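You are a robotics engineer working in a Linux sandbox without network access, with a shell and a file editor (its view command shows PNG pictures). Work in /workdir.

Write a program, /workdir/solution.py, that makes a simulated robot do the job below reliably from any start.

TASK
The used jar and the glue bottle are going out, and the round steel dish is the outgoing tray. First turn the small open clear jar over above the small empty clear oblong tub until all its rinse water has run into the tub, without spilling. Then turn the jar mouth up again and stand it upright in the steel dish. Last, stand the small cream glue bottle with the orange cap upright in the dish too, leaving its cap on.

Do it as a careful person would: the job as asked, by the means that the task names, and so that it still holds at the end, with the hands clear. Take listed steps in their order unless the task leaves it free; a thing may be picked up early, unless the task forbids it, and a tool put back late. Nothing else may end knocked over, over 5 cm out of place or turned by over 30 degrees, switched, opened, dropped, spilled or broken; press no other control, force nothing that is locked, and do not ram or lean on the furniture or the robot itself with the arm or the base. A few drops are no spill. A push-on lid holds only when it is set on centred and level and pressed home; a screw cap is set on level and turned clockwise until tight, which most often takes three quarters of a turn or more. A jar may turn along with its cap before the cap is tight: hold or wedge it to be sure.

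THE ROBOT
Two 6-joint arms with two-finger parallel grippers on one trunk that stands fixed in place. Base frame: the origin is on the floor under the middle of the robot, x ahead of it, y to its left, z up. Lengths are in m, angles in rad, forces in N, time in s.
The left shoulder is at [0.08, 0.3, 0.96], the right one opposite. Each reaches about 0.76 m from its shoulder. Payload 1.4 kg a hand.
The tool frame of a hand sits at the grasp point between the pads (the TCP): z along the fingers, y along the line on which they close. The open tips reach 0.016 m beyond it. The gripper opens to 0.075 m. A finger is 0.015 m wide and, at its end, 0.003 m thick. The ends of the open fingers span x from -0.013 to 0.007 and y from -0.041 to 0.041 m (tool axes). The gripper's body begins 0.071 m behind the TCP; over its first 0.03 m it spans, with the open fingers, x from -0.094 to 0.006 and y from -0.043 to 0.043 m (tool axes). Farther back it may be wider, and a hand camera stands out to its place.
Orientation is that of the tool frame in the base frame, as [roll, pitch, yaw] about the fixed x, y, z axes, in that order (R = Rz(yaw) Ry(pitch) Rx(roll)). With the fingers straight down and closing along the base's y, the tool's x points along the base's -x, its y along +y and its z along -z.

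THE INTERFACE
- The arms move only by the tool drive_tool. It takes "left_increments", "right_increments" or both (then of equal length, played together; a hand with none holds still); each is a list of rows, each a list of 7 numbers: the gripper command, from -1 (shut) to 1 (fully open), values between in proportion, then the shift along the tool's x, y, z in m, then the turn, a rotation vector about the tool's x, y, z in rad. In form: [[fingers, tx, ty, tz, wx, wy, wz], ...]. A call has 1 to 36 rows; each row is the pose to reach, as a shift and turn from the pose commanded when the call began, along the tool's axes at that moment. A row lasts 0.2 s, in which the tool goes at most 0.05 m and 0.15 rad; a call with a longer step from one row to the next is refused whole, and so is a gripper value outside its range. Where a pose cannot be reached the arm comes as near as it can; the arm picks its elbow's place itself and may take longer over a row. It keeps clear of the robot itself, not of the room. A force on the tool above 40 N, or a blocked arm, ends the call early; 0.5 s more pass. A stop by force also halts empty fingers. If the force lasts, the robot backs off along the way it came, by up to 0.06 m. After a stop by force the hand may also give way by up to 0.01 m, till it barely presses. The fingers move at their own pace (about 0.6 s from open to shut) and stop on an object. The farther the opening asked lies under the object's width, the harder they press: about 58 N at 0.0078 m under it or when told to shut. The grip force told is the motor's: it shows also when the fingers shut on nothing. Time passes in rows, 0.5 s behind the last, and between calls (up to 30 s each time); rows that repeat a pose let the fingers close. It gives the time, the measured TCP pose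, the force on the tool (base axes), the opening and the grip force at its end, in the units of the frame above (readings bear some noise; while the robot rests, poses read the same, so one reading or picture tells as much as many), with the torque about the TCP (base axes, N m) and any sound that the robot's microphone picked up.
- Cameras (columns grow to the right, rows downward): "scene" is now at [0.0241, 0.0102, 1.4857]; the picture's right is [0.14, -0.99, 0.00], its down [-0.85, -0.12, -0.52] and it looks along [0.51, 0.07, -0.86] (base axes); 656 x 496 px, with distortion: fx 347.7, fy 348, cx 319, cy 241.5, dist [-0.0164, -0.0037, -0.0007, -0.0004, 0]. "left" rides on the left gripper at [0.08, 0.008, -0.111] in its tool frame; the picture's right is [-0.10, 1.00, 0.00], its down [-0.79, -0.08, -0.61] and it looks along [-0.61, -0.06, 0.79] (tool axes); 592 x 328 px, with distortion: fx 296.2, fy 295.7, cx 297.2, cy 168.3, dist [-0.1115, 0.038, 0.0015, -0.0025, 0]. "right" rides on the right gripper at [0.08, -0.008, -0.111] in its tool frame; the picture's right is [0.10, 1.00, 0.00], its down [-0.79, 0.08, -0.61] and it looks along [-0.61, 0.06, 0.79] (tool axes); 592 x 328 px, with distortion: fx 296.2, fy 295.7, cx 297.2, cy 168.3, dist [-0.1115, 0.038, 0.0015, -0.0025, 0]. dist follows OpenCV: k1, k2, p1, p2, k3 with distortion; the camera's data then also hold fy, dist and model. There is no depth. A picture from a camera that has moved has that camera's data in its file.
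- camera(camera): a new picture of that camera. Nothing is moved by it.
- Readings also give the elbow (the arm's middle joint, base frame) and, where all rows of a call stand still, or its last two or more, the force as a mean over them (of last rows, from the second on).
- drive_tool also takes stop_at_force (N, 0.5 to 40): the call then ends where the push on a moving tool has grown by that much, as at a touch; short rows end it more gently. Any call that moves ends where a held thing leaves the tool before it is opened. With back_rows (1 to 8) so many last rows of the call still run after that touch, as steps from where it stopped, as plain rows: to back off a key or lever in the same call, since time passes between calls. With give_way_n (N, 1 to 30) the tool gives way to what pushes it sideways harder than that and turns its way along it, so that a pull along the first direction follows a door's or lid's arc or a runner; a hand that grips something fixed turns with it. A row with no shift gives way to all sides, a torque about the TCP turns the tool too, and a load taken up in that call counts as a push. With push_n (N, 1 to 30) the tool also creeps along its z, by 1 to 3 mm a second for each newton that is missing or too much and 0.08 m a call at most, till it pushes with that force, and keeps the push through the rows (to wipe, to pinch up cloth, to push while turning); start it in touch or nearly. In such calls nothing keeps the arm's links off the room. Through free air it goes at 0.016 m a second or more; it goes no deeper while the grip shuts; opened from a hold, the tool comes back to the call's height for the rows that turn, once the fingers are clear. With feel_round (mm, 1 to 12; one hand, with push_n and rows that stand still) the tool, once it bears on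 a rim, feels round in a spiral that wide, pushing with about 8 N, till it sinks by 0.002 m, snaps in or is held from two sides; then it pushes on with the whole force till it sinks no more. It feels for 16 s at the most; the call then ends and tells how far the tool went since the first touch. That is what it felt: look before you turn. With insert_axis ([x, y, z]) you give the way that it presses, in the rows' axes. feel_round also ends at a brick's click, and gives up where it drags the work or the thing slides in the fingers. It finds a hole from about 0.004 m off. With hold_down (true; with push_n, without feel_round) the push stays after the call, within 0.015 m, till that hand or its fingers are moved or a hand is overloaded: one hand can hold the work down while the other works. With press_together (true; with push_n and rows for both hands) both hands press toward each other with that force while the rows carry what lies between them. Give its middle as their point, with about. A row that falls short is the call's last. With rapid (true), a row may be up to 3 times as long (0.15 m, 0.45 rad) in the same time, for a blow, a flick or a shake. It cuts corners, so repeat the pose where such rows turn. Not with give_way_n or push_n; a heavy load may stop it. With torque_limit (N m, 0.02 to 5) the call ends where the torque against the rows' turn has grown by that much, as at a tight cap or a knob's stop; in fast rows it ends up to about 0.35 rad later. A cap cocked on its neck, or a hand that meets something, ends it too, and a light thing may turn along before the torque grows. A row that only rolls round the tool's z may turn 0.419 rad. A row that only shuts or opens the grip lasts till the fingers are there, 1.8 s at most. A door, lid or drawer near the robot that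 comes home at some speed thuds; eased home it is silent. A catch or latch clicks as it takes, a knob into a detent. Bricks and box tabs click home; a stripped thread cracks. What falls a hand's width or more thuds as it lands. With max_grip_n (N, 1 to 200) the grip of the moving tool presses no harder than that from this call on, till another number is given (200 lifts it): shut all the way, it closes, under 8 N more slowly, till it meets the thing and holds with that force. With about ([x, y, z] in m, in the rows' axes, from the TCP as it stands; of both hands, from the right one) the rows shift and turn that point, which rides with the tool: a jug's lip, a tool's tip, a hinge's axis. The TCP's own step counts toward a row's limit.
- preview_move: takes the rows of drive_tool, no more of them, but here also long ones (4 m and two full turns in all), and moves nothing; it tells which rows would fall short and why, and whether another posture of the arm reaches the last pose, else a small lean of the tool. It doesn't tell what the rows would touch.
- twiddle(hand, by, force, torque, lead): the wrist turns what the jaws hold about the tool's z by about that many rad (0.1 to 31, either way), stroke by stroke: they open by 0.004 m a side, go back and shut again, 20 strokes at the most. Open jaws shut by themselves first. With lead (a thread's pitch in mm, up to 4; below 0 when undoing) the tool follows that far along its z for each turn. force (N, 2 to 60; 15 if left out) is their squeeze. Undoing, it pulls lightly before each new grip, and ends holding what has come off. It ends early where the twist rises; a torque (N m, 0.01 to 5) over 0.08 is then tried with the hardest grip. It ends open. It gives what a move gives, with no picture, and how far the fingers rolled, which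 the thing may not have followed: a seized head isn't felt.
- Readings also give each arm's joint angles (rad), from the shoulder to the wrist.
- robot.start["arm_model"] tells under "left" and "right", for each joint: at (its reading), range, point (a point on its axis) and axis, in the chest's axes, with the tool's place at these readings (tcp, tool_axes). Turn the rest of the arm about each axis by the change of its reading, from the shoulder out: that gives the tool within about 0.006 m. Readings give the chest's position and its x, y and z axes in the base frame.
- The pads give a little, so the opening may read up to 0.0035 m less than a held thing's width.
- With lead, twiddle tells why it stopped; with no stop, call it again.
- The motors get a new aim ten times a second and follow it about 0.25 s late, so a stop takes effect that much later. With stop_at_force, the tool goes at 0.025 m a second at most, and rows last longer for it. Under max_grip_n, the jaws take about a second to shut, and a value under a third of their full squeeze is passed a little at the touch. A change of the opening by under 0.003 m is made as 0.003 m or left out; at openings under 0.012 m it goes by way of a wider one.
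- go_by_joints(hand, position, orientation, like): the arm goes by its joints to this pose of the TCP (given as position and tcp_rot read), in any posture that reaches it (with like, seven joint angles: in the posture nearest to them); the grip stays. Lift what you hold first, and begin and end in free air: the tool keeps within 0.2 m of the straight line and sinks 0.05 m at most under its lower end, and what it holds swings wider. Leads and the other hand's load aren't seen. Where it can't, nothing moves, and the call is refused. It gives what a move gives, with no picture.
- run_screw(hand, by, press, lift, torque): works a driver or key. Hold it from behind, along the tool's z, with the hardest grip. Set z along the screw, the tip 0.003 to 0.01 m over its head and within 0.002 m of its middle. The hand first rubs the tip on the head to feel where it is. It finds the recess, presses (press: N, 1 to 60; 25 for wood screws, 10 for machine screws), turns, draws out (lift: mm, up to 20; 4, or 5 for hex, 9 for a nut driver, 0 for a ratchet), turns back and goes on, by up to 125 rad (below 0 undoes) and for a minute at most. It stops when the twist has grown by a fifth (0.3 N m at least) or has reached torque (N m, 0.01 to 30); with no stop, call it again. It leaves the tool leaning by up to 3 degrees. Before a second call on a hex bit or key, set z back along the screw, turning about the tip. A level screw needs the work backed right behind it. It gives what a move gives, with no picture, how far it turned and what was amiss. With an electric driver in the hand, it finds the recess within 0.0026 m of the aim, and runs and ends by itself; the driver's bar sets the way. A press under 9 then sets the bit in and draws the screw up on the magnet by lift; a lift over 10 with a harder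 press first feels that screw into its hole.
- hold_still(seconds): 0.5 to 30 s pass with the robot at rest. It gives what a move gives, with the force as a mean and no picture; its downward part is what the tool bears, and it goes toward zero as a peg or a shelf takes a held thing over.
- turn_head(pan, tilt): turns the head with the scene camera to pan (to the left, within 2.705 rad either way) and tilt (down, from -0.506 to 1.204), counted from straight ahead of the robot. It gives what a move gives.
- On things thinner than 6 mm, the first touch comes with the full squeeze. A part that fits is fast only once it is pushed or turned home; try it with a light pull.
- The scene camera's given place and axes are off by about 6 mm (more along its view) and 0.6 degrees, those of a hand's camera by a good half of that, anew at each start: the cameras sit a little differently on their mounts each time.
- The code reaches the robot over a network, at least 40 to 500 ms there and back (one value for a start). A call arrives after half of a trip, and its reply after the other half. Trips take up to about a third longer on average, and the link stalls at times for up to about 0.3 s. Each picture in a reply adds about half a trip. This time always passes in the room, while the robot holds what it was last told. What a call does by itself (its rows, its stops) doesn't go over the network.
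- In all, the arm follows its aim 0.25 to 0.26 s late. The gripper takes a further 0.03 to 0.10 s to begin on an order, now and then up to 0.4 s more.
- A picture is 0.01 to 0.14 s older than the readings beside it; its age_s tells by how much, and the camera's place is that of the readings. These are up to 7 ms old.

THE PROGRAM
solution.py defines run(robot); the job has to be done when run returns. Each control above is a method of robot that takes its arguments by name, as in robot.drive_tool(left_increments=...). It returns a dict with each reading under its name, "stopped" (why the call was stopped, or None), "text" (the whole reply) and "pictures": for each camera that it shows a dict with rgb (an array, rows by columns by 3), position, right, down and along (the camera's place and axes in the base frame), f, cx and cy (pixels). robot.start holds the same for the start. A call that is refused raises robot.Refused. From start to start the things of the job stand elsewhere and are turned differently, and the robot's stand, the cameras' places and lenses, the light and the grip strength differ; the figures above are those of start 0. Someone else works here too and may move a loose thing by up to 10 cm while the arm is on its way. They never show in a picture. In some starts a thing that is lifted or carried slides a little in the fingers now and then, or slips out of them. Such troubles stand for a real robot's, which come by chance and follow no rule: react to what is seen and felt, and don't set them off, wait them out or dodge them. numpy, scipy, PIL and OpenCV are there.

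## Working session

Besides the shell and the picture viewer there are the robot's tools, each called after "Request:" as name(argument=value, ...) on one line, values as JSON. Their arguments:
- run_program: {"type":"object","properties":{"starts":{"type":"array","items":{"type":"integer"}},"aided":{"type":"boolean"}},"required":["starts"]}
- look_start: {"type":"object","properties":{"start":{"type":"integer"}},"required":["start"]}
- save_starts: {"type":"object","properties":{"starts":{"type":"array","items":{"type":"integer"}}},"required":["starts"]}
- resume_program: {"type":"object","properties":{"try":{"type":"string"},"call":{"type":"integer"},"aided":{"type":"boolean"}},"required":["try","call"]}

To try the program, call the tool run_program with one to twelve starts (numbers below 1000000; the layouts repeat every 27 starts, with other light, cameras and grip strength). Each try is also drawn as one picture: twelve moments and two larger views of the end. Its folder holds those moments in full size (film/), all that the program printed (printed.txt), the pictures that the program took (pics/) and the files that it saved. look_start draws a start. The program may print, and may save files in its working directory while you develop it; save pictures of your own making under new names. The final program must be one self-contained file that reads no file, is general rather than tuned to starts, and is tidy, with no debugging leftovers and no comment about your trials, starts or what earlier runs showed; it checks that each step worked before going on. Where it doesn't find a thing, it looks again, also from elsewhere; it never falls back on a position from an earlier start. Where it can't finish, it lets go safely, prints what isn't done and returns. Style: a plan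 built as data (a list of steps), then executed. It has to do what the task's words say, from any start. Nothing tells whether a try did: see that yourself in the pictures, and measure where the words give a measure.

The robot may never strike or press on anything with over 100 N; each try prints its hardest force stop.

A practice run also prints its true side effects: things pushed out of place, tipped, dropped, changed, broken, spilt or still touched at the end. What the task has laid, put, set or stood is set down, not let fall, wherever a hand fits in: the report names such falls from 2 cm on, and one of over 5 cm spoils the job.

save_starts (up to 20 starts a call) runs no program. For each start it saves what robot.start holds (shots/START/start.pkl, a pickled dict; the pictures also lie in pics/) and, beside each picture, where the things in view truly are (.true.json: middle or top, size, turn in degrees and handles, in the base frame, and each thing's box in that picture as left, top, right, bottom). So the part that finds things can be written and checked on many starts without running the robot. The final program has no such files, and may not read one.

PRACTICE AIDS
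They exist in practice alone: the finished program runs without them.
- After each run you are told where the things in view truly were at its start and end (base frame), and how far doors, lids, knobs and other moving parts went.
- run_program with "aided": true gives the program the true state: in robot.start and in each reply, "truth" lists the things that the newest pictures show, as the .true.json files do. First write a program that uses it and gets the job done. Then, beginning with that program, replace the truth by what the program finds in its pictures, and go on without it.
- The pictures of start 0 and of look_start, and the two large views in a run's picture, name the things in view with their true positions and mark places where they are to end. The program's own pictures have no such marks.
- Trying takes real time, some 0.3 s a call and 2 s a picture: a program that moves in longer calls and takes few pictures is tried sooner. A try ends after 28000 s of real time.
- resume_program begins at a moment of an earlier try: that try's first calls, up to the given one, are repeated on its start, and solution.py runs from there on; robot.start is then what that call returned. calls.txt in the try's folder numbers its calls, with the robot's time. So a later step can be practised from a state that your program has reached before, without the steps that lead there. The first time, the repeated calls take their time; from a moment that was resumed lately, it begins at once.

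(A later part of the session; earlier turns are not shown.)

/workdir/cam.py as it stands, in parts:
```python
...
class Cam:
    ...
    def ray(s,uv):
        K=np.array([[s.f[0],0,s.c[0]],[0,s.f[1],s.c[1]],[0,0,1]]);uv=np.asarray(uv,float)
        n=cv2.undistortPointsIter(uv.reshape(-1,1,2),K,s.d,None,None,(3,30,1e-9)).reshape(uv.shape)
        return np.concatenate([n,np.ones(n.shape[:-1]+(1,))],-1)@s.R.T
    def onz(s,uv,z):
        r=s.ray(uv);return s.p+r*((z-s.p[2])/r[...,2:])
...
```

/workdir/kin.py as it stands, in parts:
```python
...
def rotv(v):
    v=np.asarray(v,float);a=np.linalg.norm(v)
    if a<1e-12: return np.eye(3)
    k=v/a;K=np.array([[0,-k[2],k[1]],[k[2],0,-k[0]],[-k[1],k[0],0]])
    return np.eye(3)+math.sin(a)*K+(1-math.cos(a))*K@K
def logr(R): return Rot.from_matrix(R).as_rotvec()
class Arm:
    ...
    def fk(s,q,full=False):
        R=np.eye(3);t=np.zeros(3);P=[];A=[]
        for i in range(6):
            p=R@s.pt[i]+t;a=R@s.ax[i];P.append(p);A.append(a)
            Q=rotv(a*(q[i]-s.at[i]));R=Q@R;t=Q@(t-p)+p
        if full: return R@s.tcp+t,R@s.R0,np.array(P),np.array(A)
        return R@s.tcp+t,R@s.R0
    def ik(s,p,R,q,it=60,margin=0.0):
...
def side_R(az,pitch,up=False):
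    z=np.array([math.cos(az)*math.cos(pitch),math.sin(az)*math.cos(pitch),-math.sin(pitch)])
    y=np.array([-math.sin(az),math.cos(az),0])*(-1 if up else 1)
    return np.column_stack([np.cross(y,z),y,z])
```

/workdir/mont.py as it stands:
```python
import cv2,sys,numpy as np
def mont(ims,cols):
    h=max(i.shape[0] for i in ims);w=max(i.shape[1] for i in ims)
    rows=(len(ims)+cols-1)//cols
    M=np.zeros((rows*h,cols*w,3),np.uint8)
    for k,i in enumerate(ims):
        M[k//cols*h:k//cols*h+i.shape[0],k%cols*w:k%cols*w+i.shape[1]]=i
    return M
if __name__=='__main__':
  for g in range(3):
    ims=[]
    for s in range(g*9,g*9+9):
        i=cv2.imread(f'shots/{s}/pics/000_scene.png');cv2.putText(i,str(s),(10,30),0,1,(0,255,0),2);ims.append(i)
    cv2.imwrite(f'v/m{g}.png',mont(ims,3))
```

View /workdir/v/a.png

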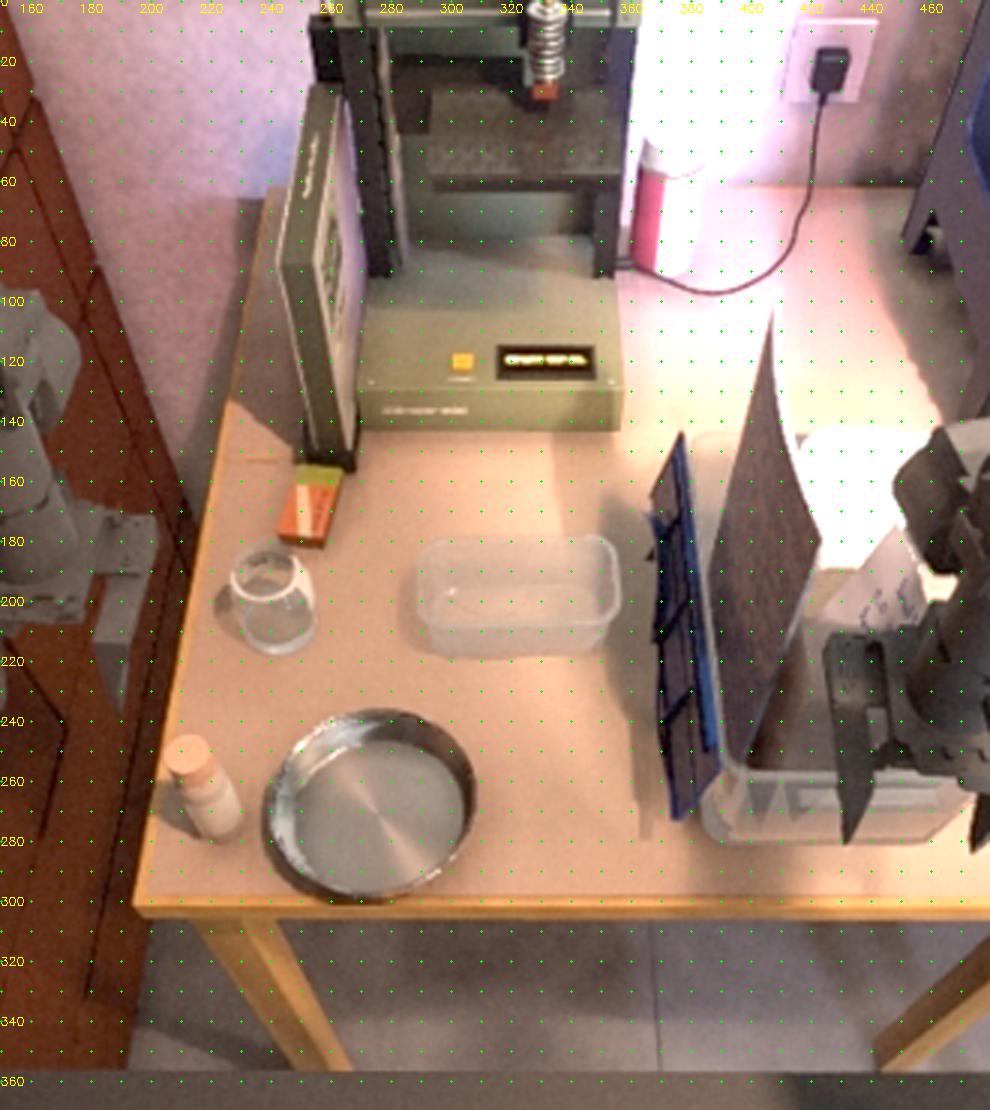

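```bash
cd /workdir; python3 -c "
from cam import *;import pickle,glob,json
np.set_printoptions(precision=3,suppress=True,linewidth=200)
d=pickle.load(open('shots/12/start.pkl','rb'));c=Cam(d['pictures']['scene'])
for n,uv,z in [('corner',(194.5,300),.74),('front',(470,298),.74),('left',(226,136),.74),('backleft',(240,62),.74),('prL',(270,143),.74),('prR',(356,143),.74),('filL',(250,156),.74),('filR',(268,157),.74),('wall',(192,355),0),('wall2',(200,306),0),('dish',(273,267.5),.782),('cap',(212.5,251),.853),('jar ring',(239,192),.81),('flapbot',(374,272),.8)]: print(n,c.onz(np.array(uv,float),z))
def vert(uv,x):
    r=c.ray(np.array(uv,float));return c.p+r*(x-c.p[0])/r[0]
x=c.onz(np.array((259,156.)),.74)[0]
print('fil top',vert((243,88),x+.005),vert((256,88),x+.005),'printer base top',vert((300,129),c.onz(np.array((300,143.)),.74)[0]))
import glob
for s in range(27):
    t={x['name']:x for x in json.load(open(f'shots/{s}/pics/000_scene.true.json'))['things']}
    o=np.array(t['clear tool box']['centre'])-[.498,-.232,.805]
    print(s,o[:2],[ (np.array(t[n].get('centre',t[n].get('top')))-o)[:2] for n in ['silica gel jar','small glue bottle','dry box','nut dish','nozzle pack'] if n in t])
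" | sed 's/array//g'
```

```text
corner [0.316 0.274 0.74 ]
front [ 0.326 -0.326  0.74 ]
left [0.816 0.275 0.74 ]
backleft [1.167 0.278 0.74 ]
prL [0.789 0.146 0.74 ]
prR [ 0.791 -0.097  0.74 ]
filL [0.739 0.198 0.74 ]
filR [0.735 0.148 0.74 ]
wall [0.371 0.513 0.   ]
wall2 [0.578 0.517 0.   ]
dish [0.375 0.103 0.782]
cap [0.375 0.215 0.853]
jar ring [0.558 0.193 0.81 ]
flapbot [ 0.358 -0.111  0.8  ]
fil top [0.744 0.18  0.952] [0.744 0.15  0.952] printer base top [0.789 0.059 0.791]
0 [ 0.05 -0.05] [([0.449, 0.184]), ([0.353, 0.256]), ([0.62 , 0.018]), ([0.433, 0.024]), ([0.678, 0.178])]
1 [0. 0.] [([0.483, 0.181]), ([0.378, 0.168]), ([0.622, 0.012]), ([0.433, 0.   ]), ([0.678, 0.178])]
2 [ 0.   -0.05] [([0.563, 0.198]), ([0.423, 0.166]), ([0.615, 0.005]), ([0.402, 0.031]), ([0.678, 0.178])]
3 [ 0.   -0.05] [([0.521, 0.236]), ([0.419, 0.206]), ([0.627, 0.042]), ([0.392, 0.053]), ([0.678, 0.178])]
4 [0. 0.] [([0.545, 0.175]), ([0.394, 0.251]), ([ 0.613, -0.008]), ([0.385, 0.044]), ([0.678, 0.178])]
5 [0. 0.] [([0.436, 0.235]), ([0.359, 0.154]), ([0.603, 0.055]), ([0.396, 0.021]), ([0.678, 0.178])]
6 [ 0.   -0.05] [([0.557, 0.214]), ([0.413, 0.192]), ([ 0.605, -0.045]), ([ 0.397, -0.008]), ([0.678, 0.178])]
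7 [-0.05  0.  ] [([0.43 , 0.171]), ([0.325, 0.184]), ([ 0.594, -0.001]), ([ 0.391, -0.009])]
8 [-0.05 -0.05] [([0.538, 0.211]), ([0.479, 0.137]), ([ 0.618, -0.018]), ([ 0.415, -0.018]), ([0.678, 0.178])]
9 [-0.05 -0.05] [([0.517, 0.21 ]), ([0.348, 0.23 ]), ([0.624, 0.059]), ([ 0.385, -0.019]), ([0.678, 0.178])]
10 [-0.05  0.  ] [([0.559, 0.22 ]), ([0.445, 0.138]), ([ 0.588, -0.003]), ([0.387, 0.004])]
11 [ 0.   -0.05] [([0.438, 0.193]), ([0.347, 0.248]), ([0.606, 0.039]), ([0.389, 0.054]), ([0.678, 0.178])]
12 [0. 0.] [([0.553, 0.192]), ([0.37 , 0.216]), ([ 0.558, -0.005]), ([0.374, 0.099]), ([0.678, 0.178])]
13 [ 0.05 -0.05] [([0.539, 0.189]), ([0.363, 0.215]), ([0.617, 0.013]), ([0.432, 0.051]), ([0.678, 0.178])]
14 [ 0.   -0.05] [([0.582, 0.205]), ([0.353, 0.225]), ([ 0.59 , -0.002]), ([0.433, 0.046]), ([0.678, 0.178])]
15 [0. 0.] [([0.536, 0.174]), ([0.326, 0.248]), ([ 0.597, -0.01 ]), ([0.442, 0.008]), ([0.678, 0.178])]
16 [0. 0.] [([0.428, 0.191]), ([0.5  , 0.111]), ([ 0.527, -0.028]), ([ 0.364, -0.025]), ([0.678, 0.178])]
17 [ 0.   -0.05] [([0.578, 0.185]), ([0.36 , 0.174]), ([0.615, 0.004]), ([ 0.391, -0.007]), ([0.678, 0.178])]
18 [ 0.   -0.05] [([0.576, 0.202]), ([0.379, 0.141]), ([0.606, 0.027]), ([ 0.389, -0.001]), ([0.678, 0.178])]
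19 [-0.05  0.  ] [([0.455, 0.213]), ([0.373, 0.178]), ([ 0.617, -0.011]), ([0.385, 0.011]), ([0.678, 0.178])]
20 [ 0.   -0.05] [([0.5 , 0.25]), ([0.432, 0.147]), ([0.596, 0.025]), ([ 0.383, -0.016]), ([0.678, 0.178])]
21 [-0.05 -0.05] [([0.571, 0.241]), ([0.415, 0.14 ]), ([0.632, 0.032]), ([0.404, 0.005]), ([0.678, 0.178])]
22 [ 0.05 -0.05] [([0.513, 0.17 ]), ([0.399, 0.237]), ([ 0.596, -0.003]), ([ 0.415, -0.013]), ([0.678, 0.178])]
23 [-0.05 -0.05] [([0.518, 0.227]), ([0.398, 0.148]), ([ 0.615, -0.005]), ([0.417, 0.013]), ([0.678, 0.178])]
24 [ 0.   -0.05] [([0.551, 0.221]), ([0.445, 0.242]), ([0.564, 0.007]), ([0.384, 0.052]), ([0.678, 0.178])]
25 [-0.05 -0.05] [([0.487, 0.179]), ([0.344, 0.233]), ([ 0.634, -0.   ]), ([ 0.458, -0.003]), ([0.678, 0.178])]
26 [-0.05  0.  ] [([0.489, 0.216]), ([0.342, 0.151]), ([0.632, 0.033]), ([0.456, 0.004])]
```

```bash
cd /workdir; cat > drv.py <<'E'
import pickle
def pose_of(r,side='left'):
    return np.array(r[side+'_position']),Rot.from_euler('xyz',r[side+'_tcp_rot']).as_matrix()
STD=('time','left_','right_','chest','head pan','left joints allow')
class Drv:
    def __init__(s,robot):
        s.r=robot;s.last=robot.start;s.p,s.R=pose_of(robot.start);s.g=1.0;s.arm=Arm(robot.start);s.n=0
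    def q(s): return np.array(s.last['left_joint angles'])[s.arm.ix]
    def path(s,poses,g=None,**kw):
        if g is not None:s.g=g
        for i in range(0,len(poses),36):
            ch=poses[i:i+36]
            rows=[[float(s.g),*map(float,s.R.T@(p-s.p)),*map(float,logr(s.R.T@R))] for p,R in ch]
            s.last=s.r.drive_tool(left_increments=rows,**kw)
            s.p,s.R=ch[-1]
            pm,Rm=pose_of(s.last)
            print('t',s.last['time'],'cmd',s.p.round(3),'err',((pm-s.p)*1000).round(1),np.degrees(logr(Rm@s.R.T)).round(1),'q',np.degrees(s.q()).round(),'F',s.last['left_ft_force'],'w',s.last['left_grip_width'],s.last['left_grasp_force'],[l for l in s.last['text'].split('\n') if not l.startswith(STD)])
            if s.last['stopped'] or np.linalg.norm(pm-s.p)>0.025:
                s.p,s.R=pm,Rm;break
        return s.last
    def goto(s,p,R=None,v=0.025,w=0.1,g=None,**kw):
        p=np.array(p,float);R=s.R if R is None else R
        rv=logr(s.R.T@R);n=max(1,math.ceil(max(np.linalg.norm(p-s.p)/v,np.linalg.norm(rv)/w)))
        return s.path([(s.p+(p-s.p)*k/n,s.R@rotv(rv*k/n)) for k in range(1,n+1)],g,**kw)
    def joints(s,p,R,seed,v=0.025,w=0.1):
        q0,_=s.arm.ik(s.p,s.R,s.q());q1,e=s.arm.ik(np.array(p),R,seed);assert e<1e-3,(e,q1)
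        n=max(2,math.ceil(max(np.abs(q1-q0).sum()*0.6/w,np.linalg.norm(p-s.p)/v)))
        return s.path([s.arm.fk(q0+(q1-q0)*k/n) for k in range(1,n+1)])
    def pic(s,cam,tag=''):
        r=dict(s.r.camera(camera=cam));s.n+=1;r['read']={k:v for k,v in s.last.items() if k not in('pictures','arm_model')}
        pickle.dump(r,open(f'p{s.n:03d}_{cam}{tag}.pkl','wb'))
        for t in r.get('truth',[]):
            if t['name']=='silica gel jar': print('  pic',s.n,cam,{k:v for k,v in t.items() if k not in('name','size','box')})
        return r
def wristR(phi,gam,dl,j6):
    return rotv([0,0,phi])@rotv([0,gam,0])@rotv([0,0,-dl])@rotv([-j6,0,0])@side_R(0,0)
E
cat > probe3.py <<'E'
def run(robot):
    np.set_printoptions(suppress=True,linewidth=250)
    d=Drv(robot);a=math.radians
    T={t['name']:t for t in robot.start['truth']}
    j=np.array(T['silica gel jar']['centre']);j[2]=0.74+0.052
    tub=np.array(T['dry box']['centre']);dish=np.array(T['nut dish']['top'])
    d.goto([0.40,0.3,0.97])
    al=a(45);R=side_R(a(-85),al,True)
    d.joints(j+[0,0.02,0.12],R,[0,.5,1.6,1,.8,1.7]);d.pic('left')
    d.goto(j-0.07*R[:,2]);d.pic('left')
    d.goto(j,v=0.01);d.pic('left')
    d.goto(j,g=-1,max_grip_n=25);d.pic('left');d.pic('scene')
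    d.goto(j+[0,0,0.1],v=0.015);d.pic('left')
    u=R.T@[0,0,1];h=0.088-0.052
    phi=math.atan2(tub[1]-0.3,tub[0]-0.06)
    def pose(s):
        Rr=wristR(phi,a(35-50*s),0,a(110*max(0,1-s*1.25)));U=Rr@u
        dn=-np.array([0,0,1.])+U*U[2];dn/=np.linalg.norm(dn)
        lip=h*U+0.022*dn
        p=np.r_[tub[:2]-lip[:2]-0.008*U[:2],0]
        pts=np.array([[0.08,0.008,-0.111],[0,0.06,-0.06],[0,-0.06,-0.06],[-.09,0.05,-0.06],[-.09,-0.05,-0.06]])@Rr.T
        low=min(pts[:,2].min()-0.012,lip[2],-0.052*U[2]+0.032*dn[2])
        p[2]=0.801+0.018-low
        return p,Rr,math.degrees(math.acos(U[2])),p[2]+lip[2]
    p,Rr,t,_=pose(0);print('tilt',t)
    d.joints(p,Rr,[.5,1,1,.5,1.57,1.9]);d.pic('left');d.pic('scene')
    S=np.linspace(0,1,81);P=[pose(s) for s in S];k=0
    for goal in (85,100,110,120,130,140,149):
        k1=next(i for i,x in enumerate(P) if x[2]>=goal)
        d.path([x[:2] for x in P[k+1:k1+1]]+[P[k1][:2]]*5);k=k1;print('tilt',P[k][2:])
        d.pic('left')
        if goal in(100,120,149):d.pic('scene')
    d.path([x[:2] for x in P[k::-3]])
    d.pic('left')
    R=side_R(a(-105),al,True);tg=np.r_[dish[:2]+[0.015,0.012],0.743+0.052]
    d.joints(tg+[0,0,0.09],R,[.5,1,1,1,.8,1.8]);d.pic('left');d.pic('scene')
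    d.goto(tg+[0,0,0.025]);d.pic('left')
    for dz in (0.018,0.012,0.006,0,-0.006,-0.012):
        d.goto(tg+[0,0,dz]);d.pic('left')
    d.goto(d.p,g=1);d.pic('left')
    d.goto(d.p-0.06*R[:,2]+[0,0,0.04],v=0.01);d.pic('left')
E
cat kin.py drv.py probe3.py > solution.py
```

```text
(no output)
```

Request:
run_program(starts=[4], aided=true)

```text
start 4: the program ran to its end; ended at 81 s after 55 calls; force stops 0; side effects: dry box was pushed out of place; picture: runs/005_start4/film.png
truly, at the start (base frame, m): silica gel jar middle [0.545, 0.175, 0.784], turned -104.0 degrees; dry box middle [0.613, -0.008, 0.77], turned 178.0 degrees; nut dish top [0.385, 0.044, 0.754], turned 112.0 degrees; small glue bottle middle [0.394, 0.251, 0.795], turned -86.0 degrees; glue bottle cap middle [0.394, 0.251, 0.842], turned -86.0 degrees; grey note card middle [0.434, -0.232, 0.839], its own corners [[0.368, -0.203, 0.746], [0.493, -0.193, 0.745], [0.499, -0.255, 0.935], [0.375, -0.265, 0.936]], 35% lying open; duct tape roll middle [0.45, -0.278, 0.824], turned 0.0 degrees; parts leaflet middle [0.493, -0.203, 0.849], its own corners [[0.361, -0.185, 0.744], [0.561, -0.293, 0.744], [0.565, -0.294, 0.954], [0.361, -0.175, 0.954]], 5% lying open; bubble mailer middle [0.493, -0.158, 0.894], its own corners [[0.394, -0.165, 0.744], [0.592, -0.165, 0.744], [0.592, -0.165, 1.044], [0.394, -0.165, 1.044]], 3% lying open; clear tool box middle [0.498, -0.232, 0.805], turned -90.0 degrees; near blue lid flap middle [0.502, -0.363, 0.841], turned to 222.0 degrees (shut 0.0, open 222.0); rear blue lid flap middle [0.494, -0.125, 0.83], turned to 258.0 degrees (shut 0.0, open 258.0); white gauge strip middle [0.468, -0.397, 0.741], its own corners [[0.432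, -0.425, 0.74], [0.513, -0.389, 0.74], [0.504, -0.369, 0.74], [0.423, -0.405, 0.74]], 100% lying open; steel parts dish middle [0.385, 0.044, 0.761], turned 112.0 degrees; fuse case middle [0.605, -0.244, 0.774], turned -90.0 degrees; nozzle pack middle [0.678, 0.178, 0.749], turned -8.0 degrees
truly, at the end (base frame, m): silica gel jar middle [0.397, 0.047, 0.798], turned -115.0 degrees; dry box middle [0.532, 0.042, 0.77], turned 173.0 degrees; nut dish top [0.377, 0.045, 0.754], turned 113.0 degrees; small glue bottle middle [0.394, 0.251, 0.795], turned -86.0 degrees; steel parts dish middle [0.377, 0.045, 0.761], turned 113.0 degrees; grey note card middle [0.433, -0.225, 0.836], its own corners [[0.367, -0.189, 0.746], [0.491, -0.179, 0.745], [0.499, -0.255, 0.929], [0.375, -0.265, 0.931]], 42% lying open; duct tape roll middle [0.45, -0.278, 0.824], turned 0.0 degrees; glue bottle cap middle [0.394, 0.251, 0.842], turned -86.0 degrees; parts leaflet middle [0.493, -0.203, 0.849], its own corners [[0.361, -0.185, 0.744], [0.561, -0.293, 0.744], [0.564, -0.294, 0.954], [0.361, -0.173, 0.954]], 6% lying open; bubble mailer middle [0.493, -0.158, 0.894], its own corners [[0.394, -0.165, 0.744], [0.592, -0.165, 0.744], [0.592, -0.165, 1.044], [0.394, -0.165, 1.044]], 3% lying open; clear tool box middle [0.498, -0.232, 0.805], turned -90.0 degrees; rear blue lid flap middle [0.494, -0.125, 0.83], turned to 258.0 degrees (shut 0.0, open 258.0); near blue lid flap middle [0.502, -0.363, 0.841], turned to 222.0 degrees (shut 0.0, open 222.0); white gauge strip middle [0.468, -0.397, 0.741], its own corners [[0.432, -0.425, 0.74], [0.513, -0.389, 0.74], [0.504, -0.369, 0.74], [0.423, -0.405, 0.74]], 100% lying open; nozzle pack middle [0.678, 0.178, 0.749], turned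 -8.0 degrees; big laptop escape key middle [0.554, -0.499, 0.76], slid to -0.0 (shut 0.0, open 0.002)
truly, parts that move: near blue lid flap turns from 0 (shut) to 222 (open) degrees: 222 at the start, 222 to 222 on the way, 222 at the end; rear blue lid flap turns from 0 (shut) to 258 (open) degrees: 258 at the start, 258 to 258 on the way, 258 at the end; small printer start button slides from 0 (shut) to 2 (open) mm: -0 at the start, -0 to -0 on the way, -0 at the end; small printer arm slides from 6 (shut) to -130 (open) mm: -0 at the start, -0 to -0 on the way, -0 at the end; small printer head slides from -90 (shut) to 20 (open) mm: 0 at the start, 0 to 0 on the way, 0 at the end; big laptop escape key slides from 0 (shut) to 2 (open) mm: -0 at the start, -0 to -0 on the way, -0 at the end; big laptop s key slides from 0 (shut) to 2 (open) mm: -0 at the start, -0 to -0 on the way, -0 at the end
  0.056 0.885] err [ 1.1 -0.9 -5.9] [ 1.1  0.3 -0.2] q [15. 37. 98. 46. 46. 90.] F [3.5, -1.3, -3.0] w 0.0618 22.2 []
  pic 20 left {'centre': [0.397, 0.052, 0.867], 'yaw': -124.0, 'tilt': 1, 'foot_top_z': [0.822, 0.912]}
  pic 21 scene {'centre': [0.397, 0.052, 0.867], 'yaw': -124.0, 'tilt': 1, 'foot_top_z': [0.822, 0.912]}
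t 66.7 cmd [0.4   0.056 0.82 ] err [ 3.4 -0.5  3.2] [ 0.9 -0.4  0.1] q [ 15.  44. 100.  36.  46.  90.] F [-0.3, -0.7, 1.8] w 0.0618 22.0 []
  pic 22 left {'centre': [0.4, 0.053, 0.812], 'yaw': -124.0, 'tilt': 1, 'foot_top_z': [0.767, 0.856]}
t 68.2 cmd [0.4   0.056 0.813] err [ 3.4 -0.5  3. ] [ 0.9 -0.5 -0. ] q [ 15.  45. 101.  34.  46.  90.] F [0.0, -0.1, 1.3] w 0.0618 21.6 []
  pic 23 left {'centre': [0.4, 0.053, 0.804], 'yaw': -124.0, 'tilt': 1, 'foot_top_z': [0.76, 0.849]}
t 69.6 cmd [0.4   0.056 0.807] err [ 2.8 -0.4  5.8] [ 0.6 -0.7 -0.1] q [ 15.  45. 101.  33.  46.  90.] F [0.6, -0.3, 3.3] w 0.0618 21.0 []
  pic 24 left {'centre': [0.399, 0.053, 0.801], 'yaw': -124.0, 'tilt': 1, 'foot_top_z': [0.757, 0.846]}
t 71.0 cmd [0.4   0.056 0.801] err [ 3.4 -2.  11.6] [-0.3 -1.1 -0.1] q [ 15.  45. 101.  32.  45.  90.] F [1.0, 0.8, 4.1] w 0.0618 21.7 []
  pic 25 left {'centre': [0.4, 0.051, 0.801], 'yaw': -124.0, 'tilt': 1, 'foot_top_z': [0.757, 0.846]}
t 72.4 cmd [0.4   0.056 0.795] err [ 4.2 -4.1 17.4] [-1.5 -1.4 -0.1] q [ 15.  46. 101.  31.  44.  90.] F [-1.5, 0.7, 5.8] w 0.0618 22.0 []
  pic 26 left {'centre': [0.401, 0.049, 0.801], 'yaw': -124.0, 'tilt': 2, 'foot_top_z': [0.756, 0.847]}
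t 73.8 cmd [0.4   0.056 0.789] err [ 5.3 -5.4 23.1] [-2.8 -1.7 -0.2] q [ 15.  46. 101.  30.  43.  90.] F [-2.1, 1.5, 7.4] w 0.0618 21.8 []
  pic 27 left {'centre': [0.402, 0.048, 0.802], 'yaw': -124.0, 'tilt': 3, 'foot_top_z': [0.755, 0.848]}
t 75.2 cmd [0.4   0.056 0.783] err [ 5.4 -6.2 29. ] [-3.9 -1.8 -0.4] q [ 15.  47. 101.  30.  42.  89.] F [-4.1, 1.3, 9.3] w 0.0618 21.9 []
  pic 28 left {'centre': [0.403, 0.047, 0.802], 'yaw': -124.0, 'tilt': 4, 'foot_top_z': [0.755, 0.849]}
t 76.8 cmd [0.405 0.05  0.812] err [ 0.1  0.4 -0.8] [-0.2 -0.3 -0. ] q [ 15.  47. 102.  29.  42.  89.] F [-3.0, 1.2, 7.7] w 0.0746 0.0 []
  pic 29 left {'centre': [0.403, 0.041, 0.798], 'yaw': -125.0, 'tilt': 0, 'foot_top_z': [0.754, 0.842]}
t 80.0 cmd [0.416 0.091 0.894] err [ -5.8  -1.7 -30.8] [3.5 2.9 0.6] q [10. 41. 96. 50. 45. 83.] F [-0.9, 0.3, -2.3] w 0.0748 0.1 []
  pic 30 left {'centre': [0.397, 0.047, 0.798], 'yaw': -115.0, 'tilt': 0, 'foot_top_z': [0.754, 0.842]}
```

```bash
cd /workdir; head -44 runs/005_start4/printed.txt | cut -c1-220; cat > sheet.py <<'E'
import sys,glob,pickle
from cam import *
from mont import mont
def sheet(run,idx,cols=3,sc=1.0,gain=1.3,out='v/a.png'):
    ims=[]
    for i in idx:
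        f=glob.glob(f'{run}/p{i:03d}_*.pkl')[0];r=pickle.load(open(f,'rb'));n,p=list(r['pictures'].items())[0]
        im=p['rgb']
        if n=='scene': im=cv2.resize(im[100:330,130:545],(592,328),interpolation=cv2.INTER_CUBIC)
        im=cv2.resize(cv2.convertScaleAbs(im[...,::-1],alpha=gain),None,fx=sc,fy=sc,interpolation=cv2.INTER_CUBIC)
        cv2.putText(im,str(i),(5,20),0,.6,(0,255,0),2);ims.append(im)
    cv2.imwrite(out,mont(ims,cols))
if __name__=='__main__': sheet(sys.argv[1],list(map(int,sys.argv[2].split(','))),*[int(x) for x in sys.argv[3:4]],*[float(x) for x in sys.argv[4:]])
E
python3 sheet.py runs/005_start4 1,2,4,7,8,9,10,11,12,13,15,16,17,18,20
```

```text
t 1.5 cmd [0.4  0.3  0.97] err [ 0.8  1.1 -6. ] [ 0.   1.2 -0. ] q [ 0. 26. 76. 79. 90.  0.] F [-5.2, 1.0, -4.4] w 0.075 0.1 []
t 6.5 cmd [0.545 0.195 0.912] err [-2.2 -0.9  2.4] [ 0.5 -0.2 -0.3] q [-5. 51. 64. 65. 45. 90.] F [-11.0, -3.7, 0.3] w 0.075 0.0 []
  pic 1 left {'centre': [0.545, 0.175, 0.784], 'yaw': -104.0, 'tilt': 0, 'foot_top_z': [0.74, 0.828]}
t 8.5 cmd [0.541 0.224 0.841] err [1.2 0.4 7.2] [ 0.5 -0.5  0.1] q [-9. 58. 68. 58. 46. 85.] F [-0.6, -0.7, 1.9] w 0.075 0.0 []
  pic 2 left {'centre': [0.545, 0.175, 0.784], 'yaw': -104.0, 'tilt': 0, 'foot_top_z': [0.74, 0.828]}
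t 11.1 cmd [0.545 0.175 0.792] err [3.2 4.  4.4] [ 0.4 -0.9  0. ] q [-3. 62. 72. 43. 45. 93.] F [-5.5, -0.6, 2.8] w 0.075 0.0 []
  pic 3 left {'centre': [0.545, 0.175, 0.784], 'yaw': -104.0, 'tilt': 0, 'foot_top_z': [0.74, 0.828]}
t 13.1 cmd [0.545 0.175 0.792] err [3.  3.3 3.6] [ 0.3 -0.8 -0. ] q [-3. 62. 72. 43. 45. 93.] F [2.9, 1.8, 0.9] w 0.062 22.9 []
  pic 4 left {'centre': [0.545, 0.175, 0.784], 'yaw': -104.0, 'tilt': 0, 'foot_top_z': [0.74, 0.828]}
  pic 5 scene {'centre': [0.545, 0.175, 0.784], 'yaw': -104.0, 'tilt': 0, 'foot_top_z': [0.74, 0.828]}
t 16.1 cmd [0.545 0.175 0.892] err [ -3.4   0.6 -10.7] [0.2 1.3 0.2] q [-3. 52. 69. 57. 45. 93.] F [4.6, 0.6, -2.8] w 0.062 23.3 []
  pic 6 left {'centre': [0.539, 0.172, 0.869], 'yaw': -104.0, 'tilt': 2, 'foot_top_z': [0.823, 0.914]}
tilt 52.865551388843954
t 20.5 cmd [0.656 0.014 0.876] err [-3.1  1.6  0.5] [ 0.3  0.9 -0.3] q [ 20.  54.  76.  -3.  82. 105.] F [-7.1, 2.4, 2.4] w 0.062 23.0 []
  pic 7 left {'centre': [0.658, 0.017, 0.864], 'yaw': -86.0, 'tilt': 51, 'foot_top_z': [0.802, 0.927]}
  pic 8 scene {'centre': [0.658, 0.017, 0.864], 'yaw': -86.0, 'tilt': 51, 'foot_top_z': [0.802, 0.927]}
t 27.4 cmd [0.657 0.003 0.862] err [-0.5  3.1 -4.2] [0.4 1.1 0.4] q [ 21.  58.  80. -24.  83.  71.] F [0.9, 0.6, 0.3] w 0.062 23.0 []
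tilt (85.32219848513276, np.float64(0.8431519964796289))
  pic 9 left {'centre': [0.665, 0.008, 0.85], 'yaw': -83.0, 'tilt': 83, 'foot_top_z': [0.8, 0.9]}
t 31.6 cmd [ 0.652 -0.003  0.863] err [-1.6  3.5 -8.1] [0.3 1.4 0. ] q [ 22.  57.  84. -34.  83.  55.] F [3.3, -0.8, -0.4] w 0.0619 22.4 []
tilt (100.5581162263116, np.float64(0.8349212788835391))
  pic 10 left {'centre': [0.66, 0.002, 0.849], 'yaw': -72.0, 'tilt': 98, 'foot_top_z': [0.799, 0.899]}
  pic 11 scene {'centre': [0.66, 0.002, 0.849], 'yaw': -72.0, 'tilt': 98, 'foot_top_z': [0.799, 0.899]}
t 35.6 cmd [ 0.646 -0.006  0.871] err [ -2.    1.8 -17.6] [ 0.5  2.1 -0. ] q [ 23.  57.  87. -41.  84.  44.] F [3.4, -1.2, -2.7] w 0.0618 21.6 []
tilt (110.8002058006162, np.float64(0.8372960546420708))
  pic 12 left {'centre': [0.653, -0.004, 0.848], 'yaw': -58.0, 'tilt': 107, 'foot_top_z': [0.794, 0.902]}
t 39.2 cmd [ 0.64  -0.009  0.889] err [  0.    1.6 -15.3] [0.5 1.7 0. ] q [ 25.  55.  90. -46.  86.  32.] F [4.2, -1.5, -2.3] w 0.0618 22.0 []
tilt (120.4247048834853, np.float64(0.8516670827984854))
  pic 13 left {'centre': [0.649, -0.008, 0.871], 'yaw': -40.0, 'tilt': 117, 'foot_top_z': [0.815, 0.927]}
  pic 14 scene {'centre': [0.649, -0.008, 0.871], 'yaw': -40.0, 'tilt': 117, 'foot_top_z': [0.815, 0.927]}
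t 43.4 cmd [ 0.632 -0.012  0.906] err [ -0.6   0.5 -16.5] [0.8 2.  0. ] q [ 27.  53.  94. -53.  88.  19.] F [5.2, -1.9, -2.4] w 0.0618 21.9 []
tilt (130.20049826492126, np.float64(0.8655623332370438))
  pic 15 left {'centre': [0.64, -0.012, 0.888], 'yaw': -21.0, 'tilt': 126, 'foot_top_z': [0.834, 0.942]}
t 47.9 cmd [ 0.623 -0.014  0.92 ] err [  0.7   0.5 -11.2] [ 0.5  1.8 -0.3] q [ 29.  52.  98. -63.  89.   0.] F [3.3, -1.3, -1.5] w 0.0618 22.0 []
tilt (140.0, np.float64(0.8786509359269427))
  pic 16 left {'centre': [0.631, -0.015, 0.91], 'yaw': -4.0, 'tilt': 136, 'foot_top_z': [0.851, 0.97]}
t 53.1 cmd [ 0.616 -0.01   0.936] err [0.8 0.3 3.1] [ 0.2  0.7 -0.1] q [ 29.  53. 101. -78.  90.   0.] F [-0.2, -0.6, 1.2] w 0.0618 21.4 []
tilt (149.375, np.float64(0.8938671033696927))
  pic 17 left {'centre': [0.624, -0.012, 0.943], 'yaw': -7.0, 'tilt': 147, 'foot_top_z': [0.884, 1.002]}
  pic 18 scene {'centre': [0.624, -0.012, 0.943], 'yaw': -7.0, 'tilt': 147, 'foot_top_z': [0.884, 1.002]}
t 60.1 cmd [0.656 0.014 0.875] err [ -3.5  -0.5 -14.7] [ 0.7  0.9 -0.3] q [ 20.  56.  76.  -6.  83. 103.] F [0.0, 0.9, -3.0] w 0.0618 21.9 []
  pic 19 left {'centre': [0.657, 0.012, 0.848], 'yaw': -87.0, 'tilt': 53, 'foot_top_z': [0.786, 0.91]}
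t 64.5 cmd [0.4   0.056 0.885] err [ 1.1 -0.9 -5.9] [ 1.1  0.3 -0.2] q [15. 37. 98. 46. 46. 90.] F [3.5, -1.3, -3.0] w 0.0618 22.2 []
  pic 20 left {'centre': [0.397, 0.052, 0.867], 'yaw': -124.0, 'tilt': 1, 'foot_top_z': [0.822, 0.912]}
```

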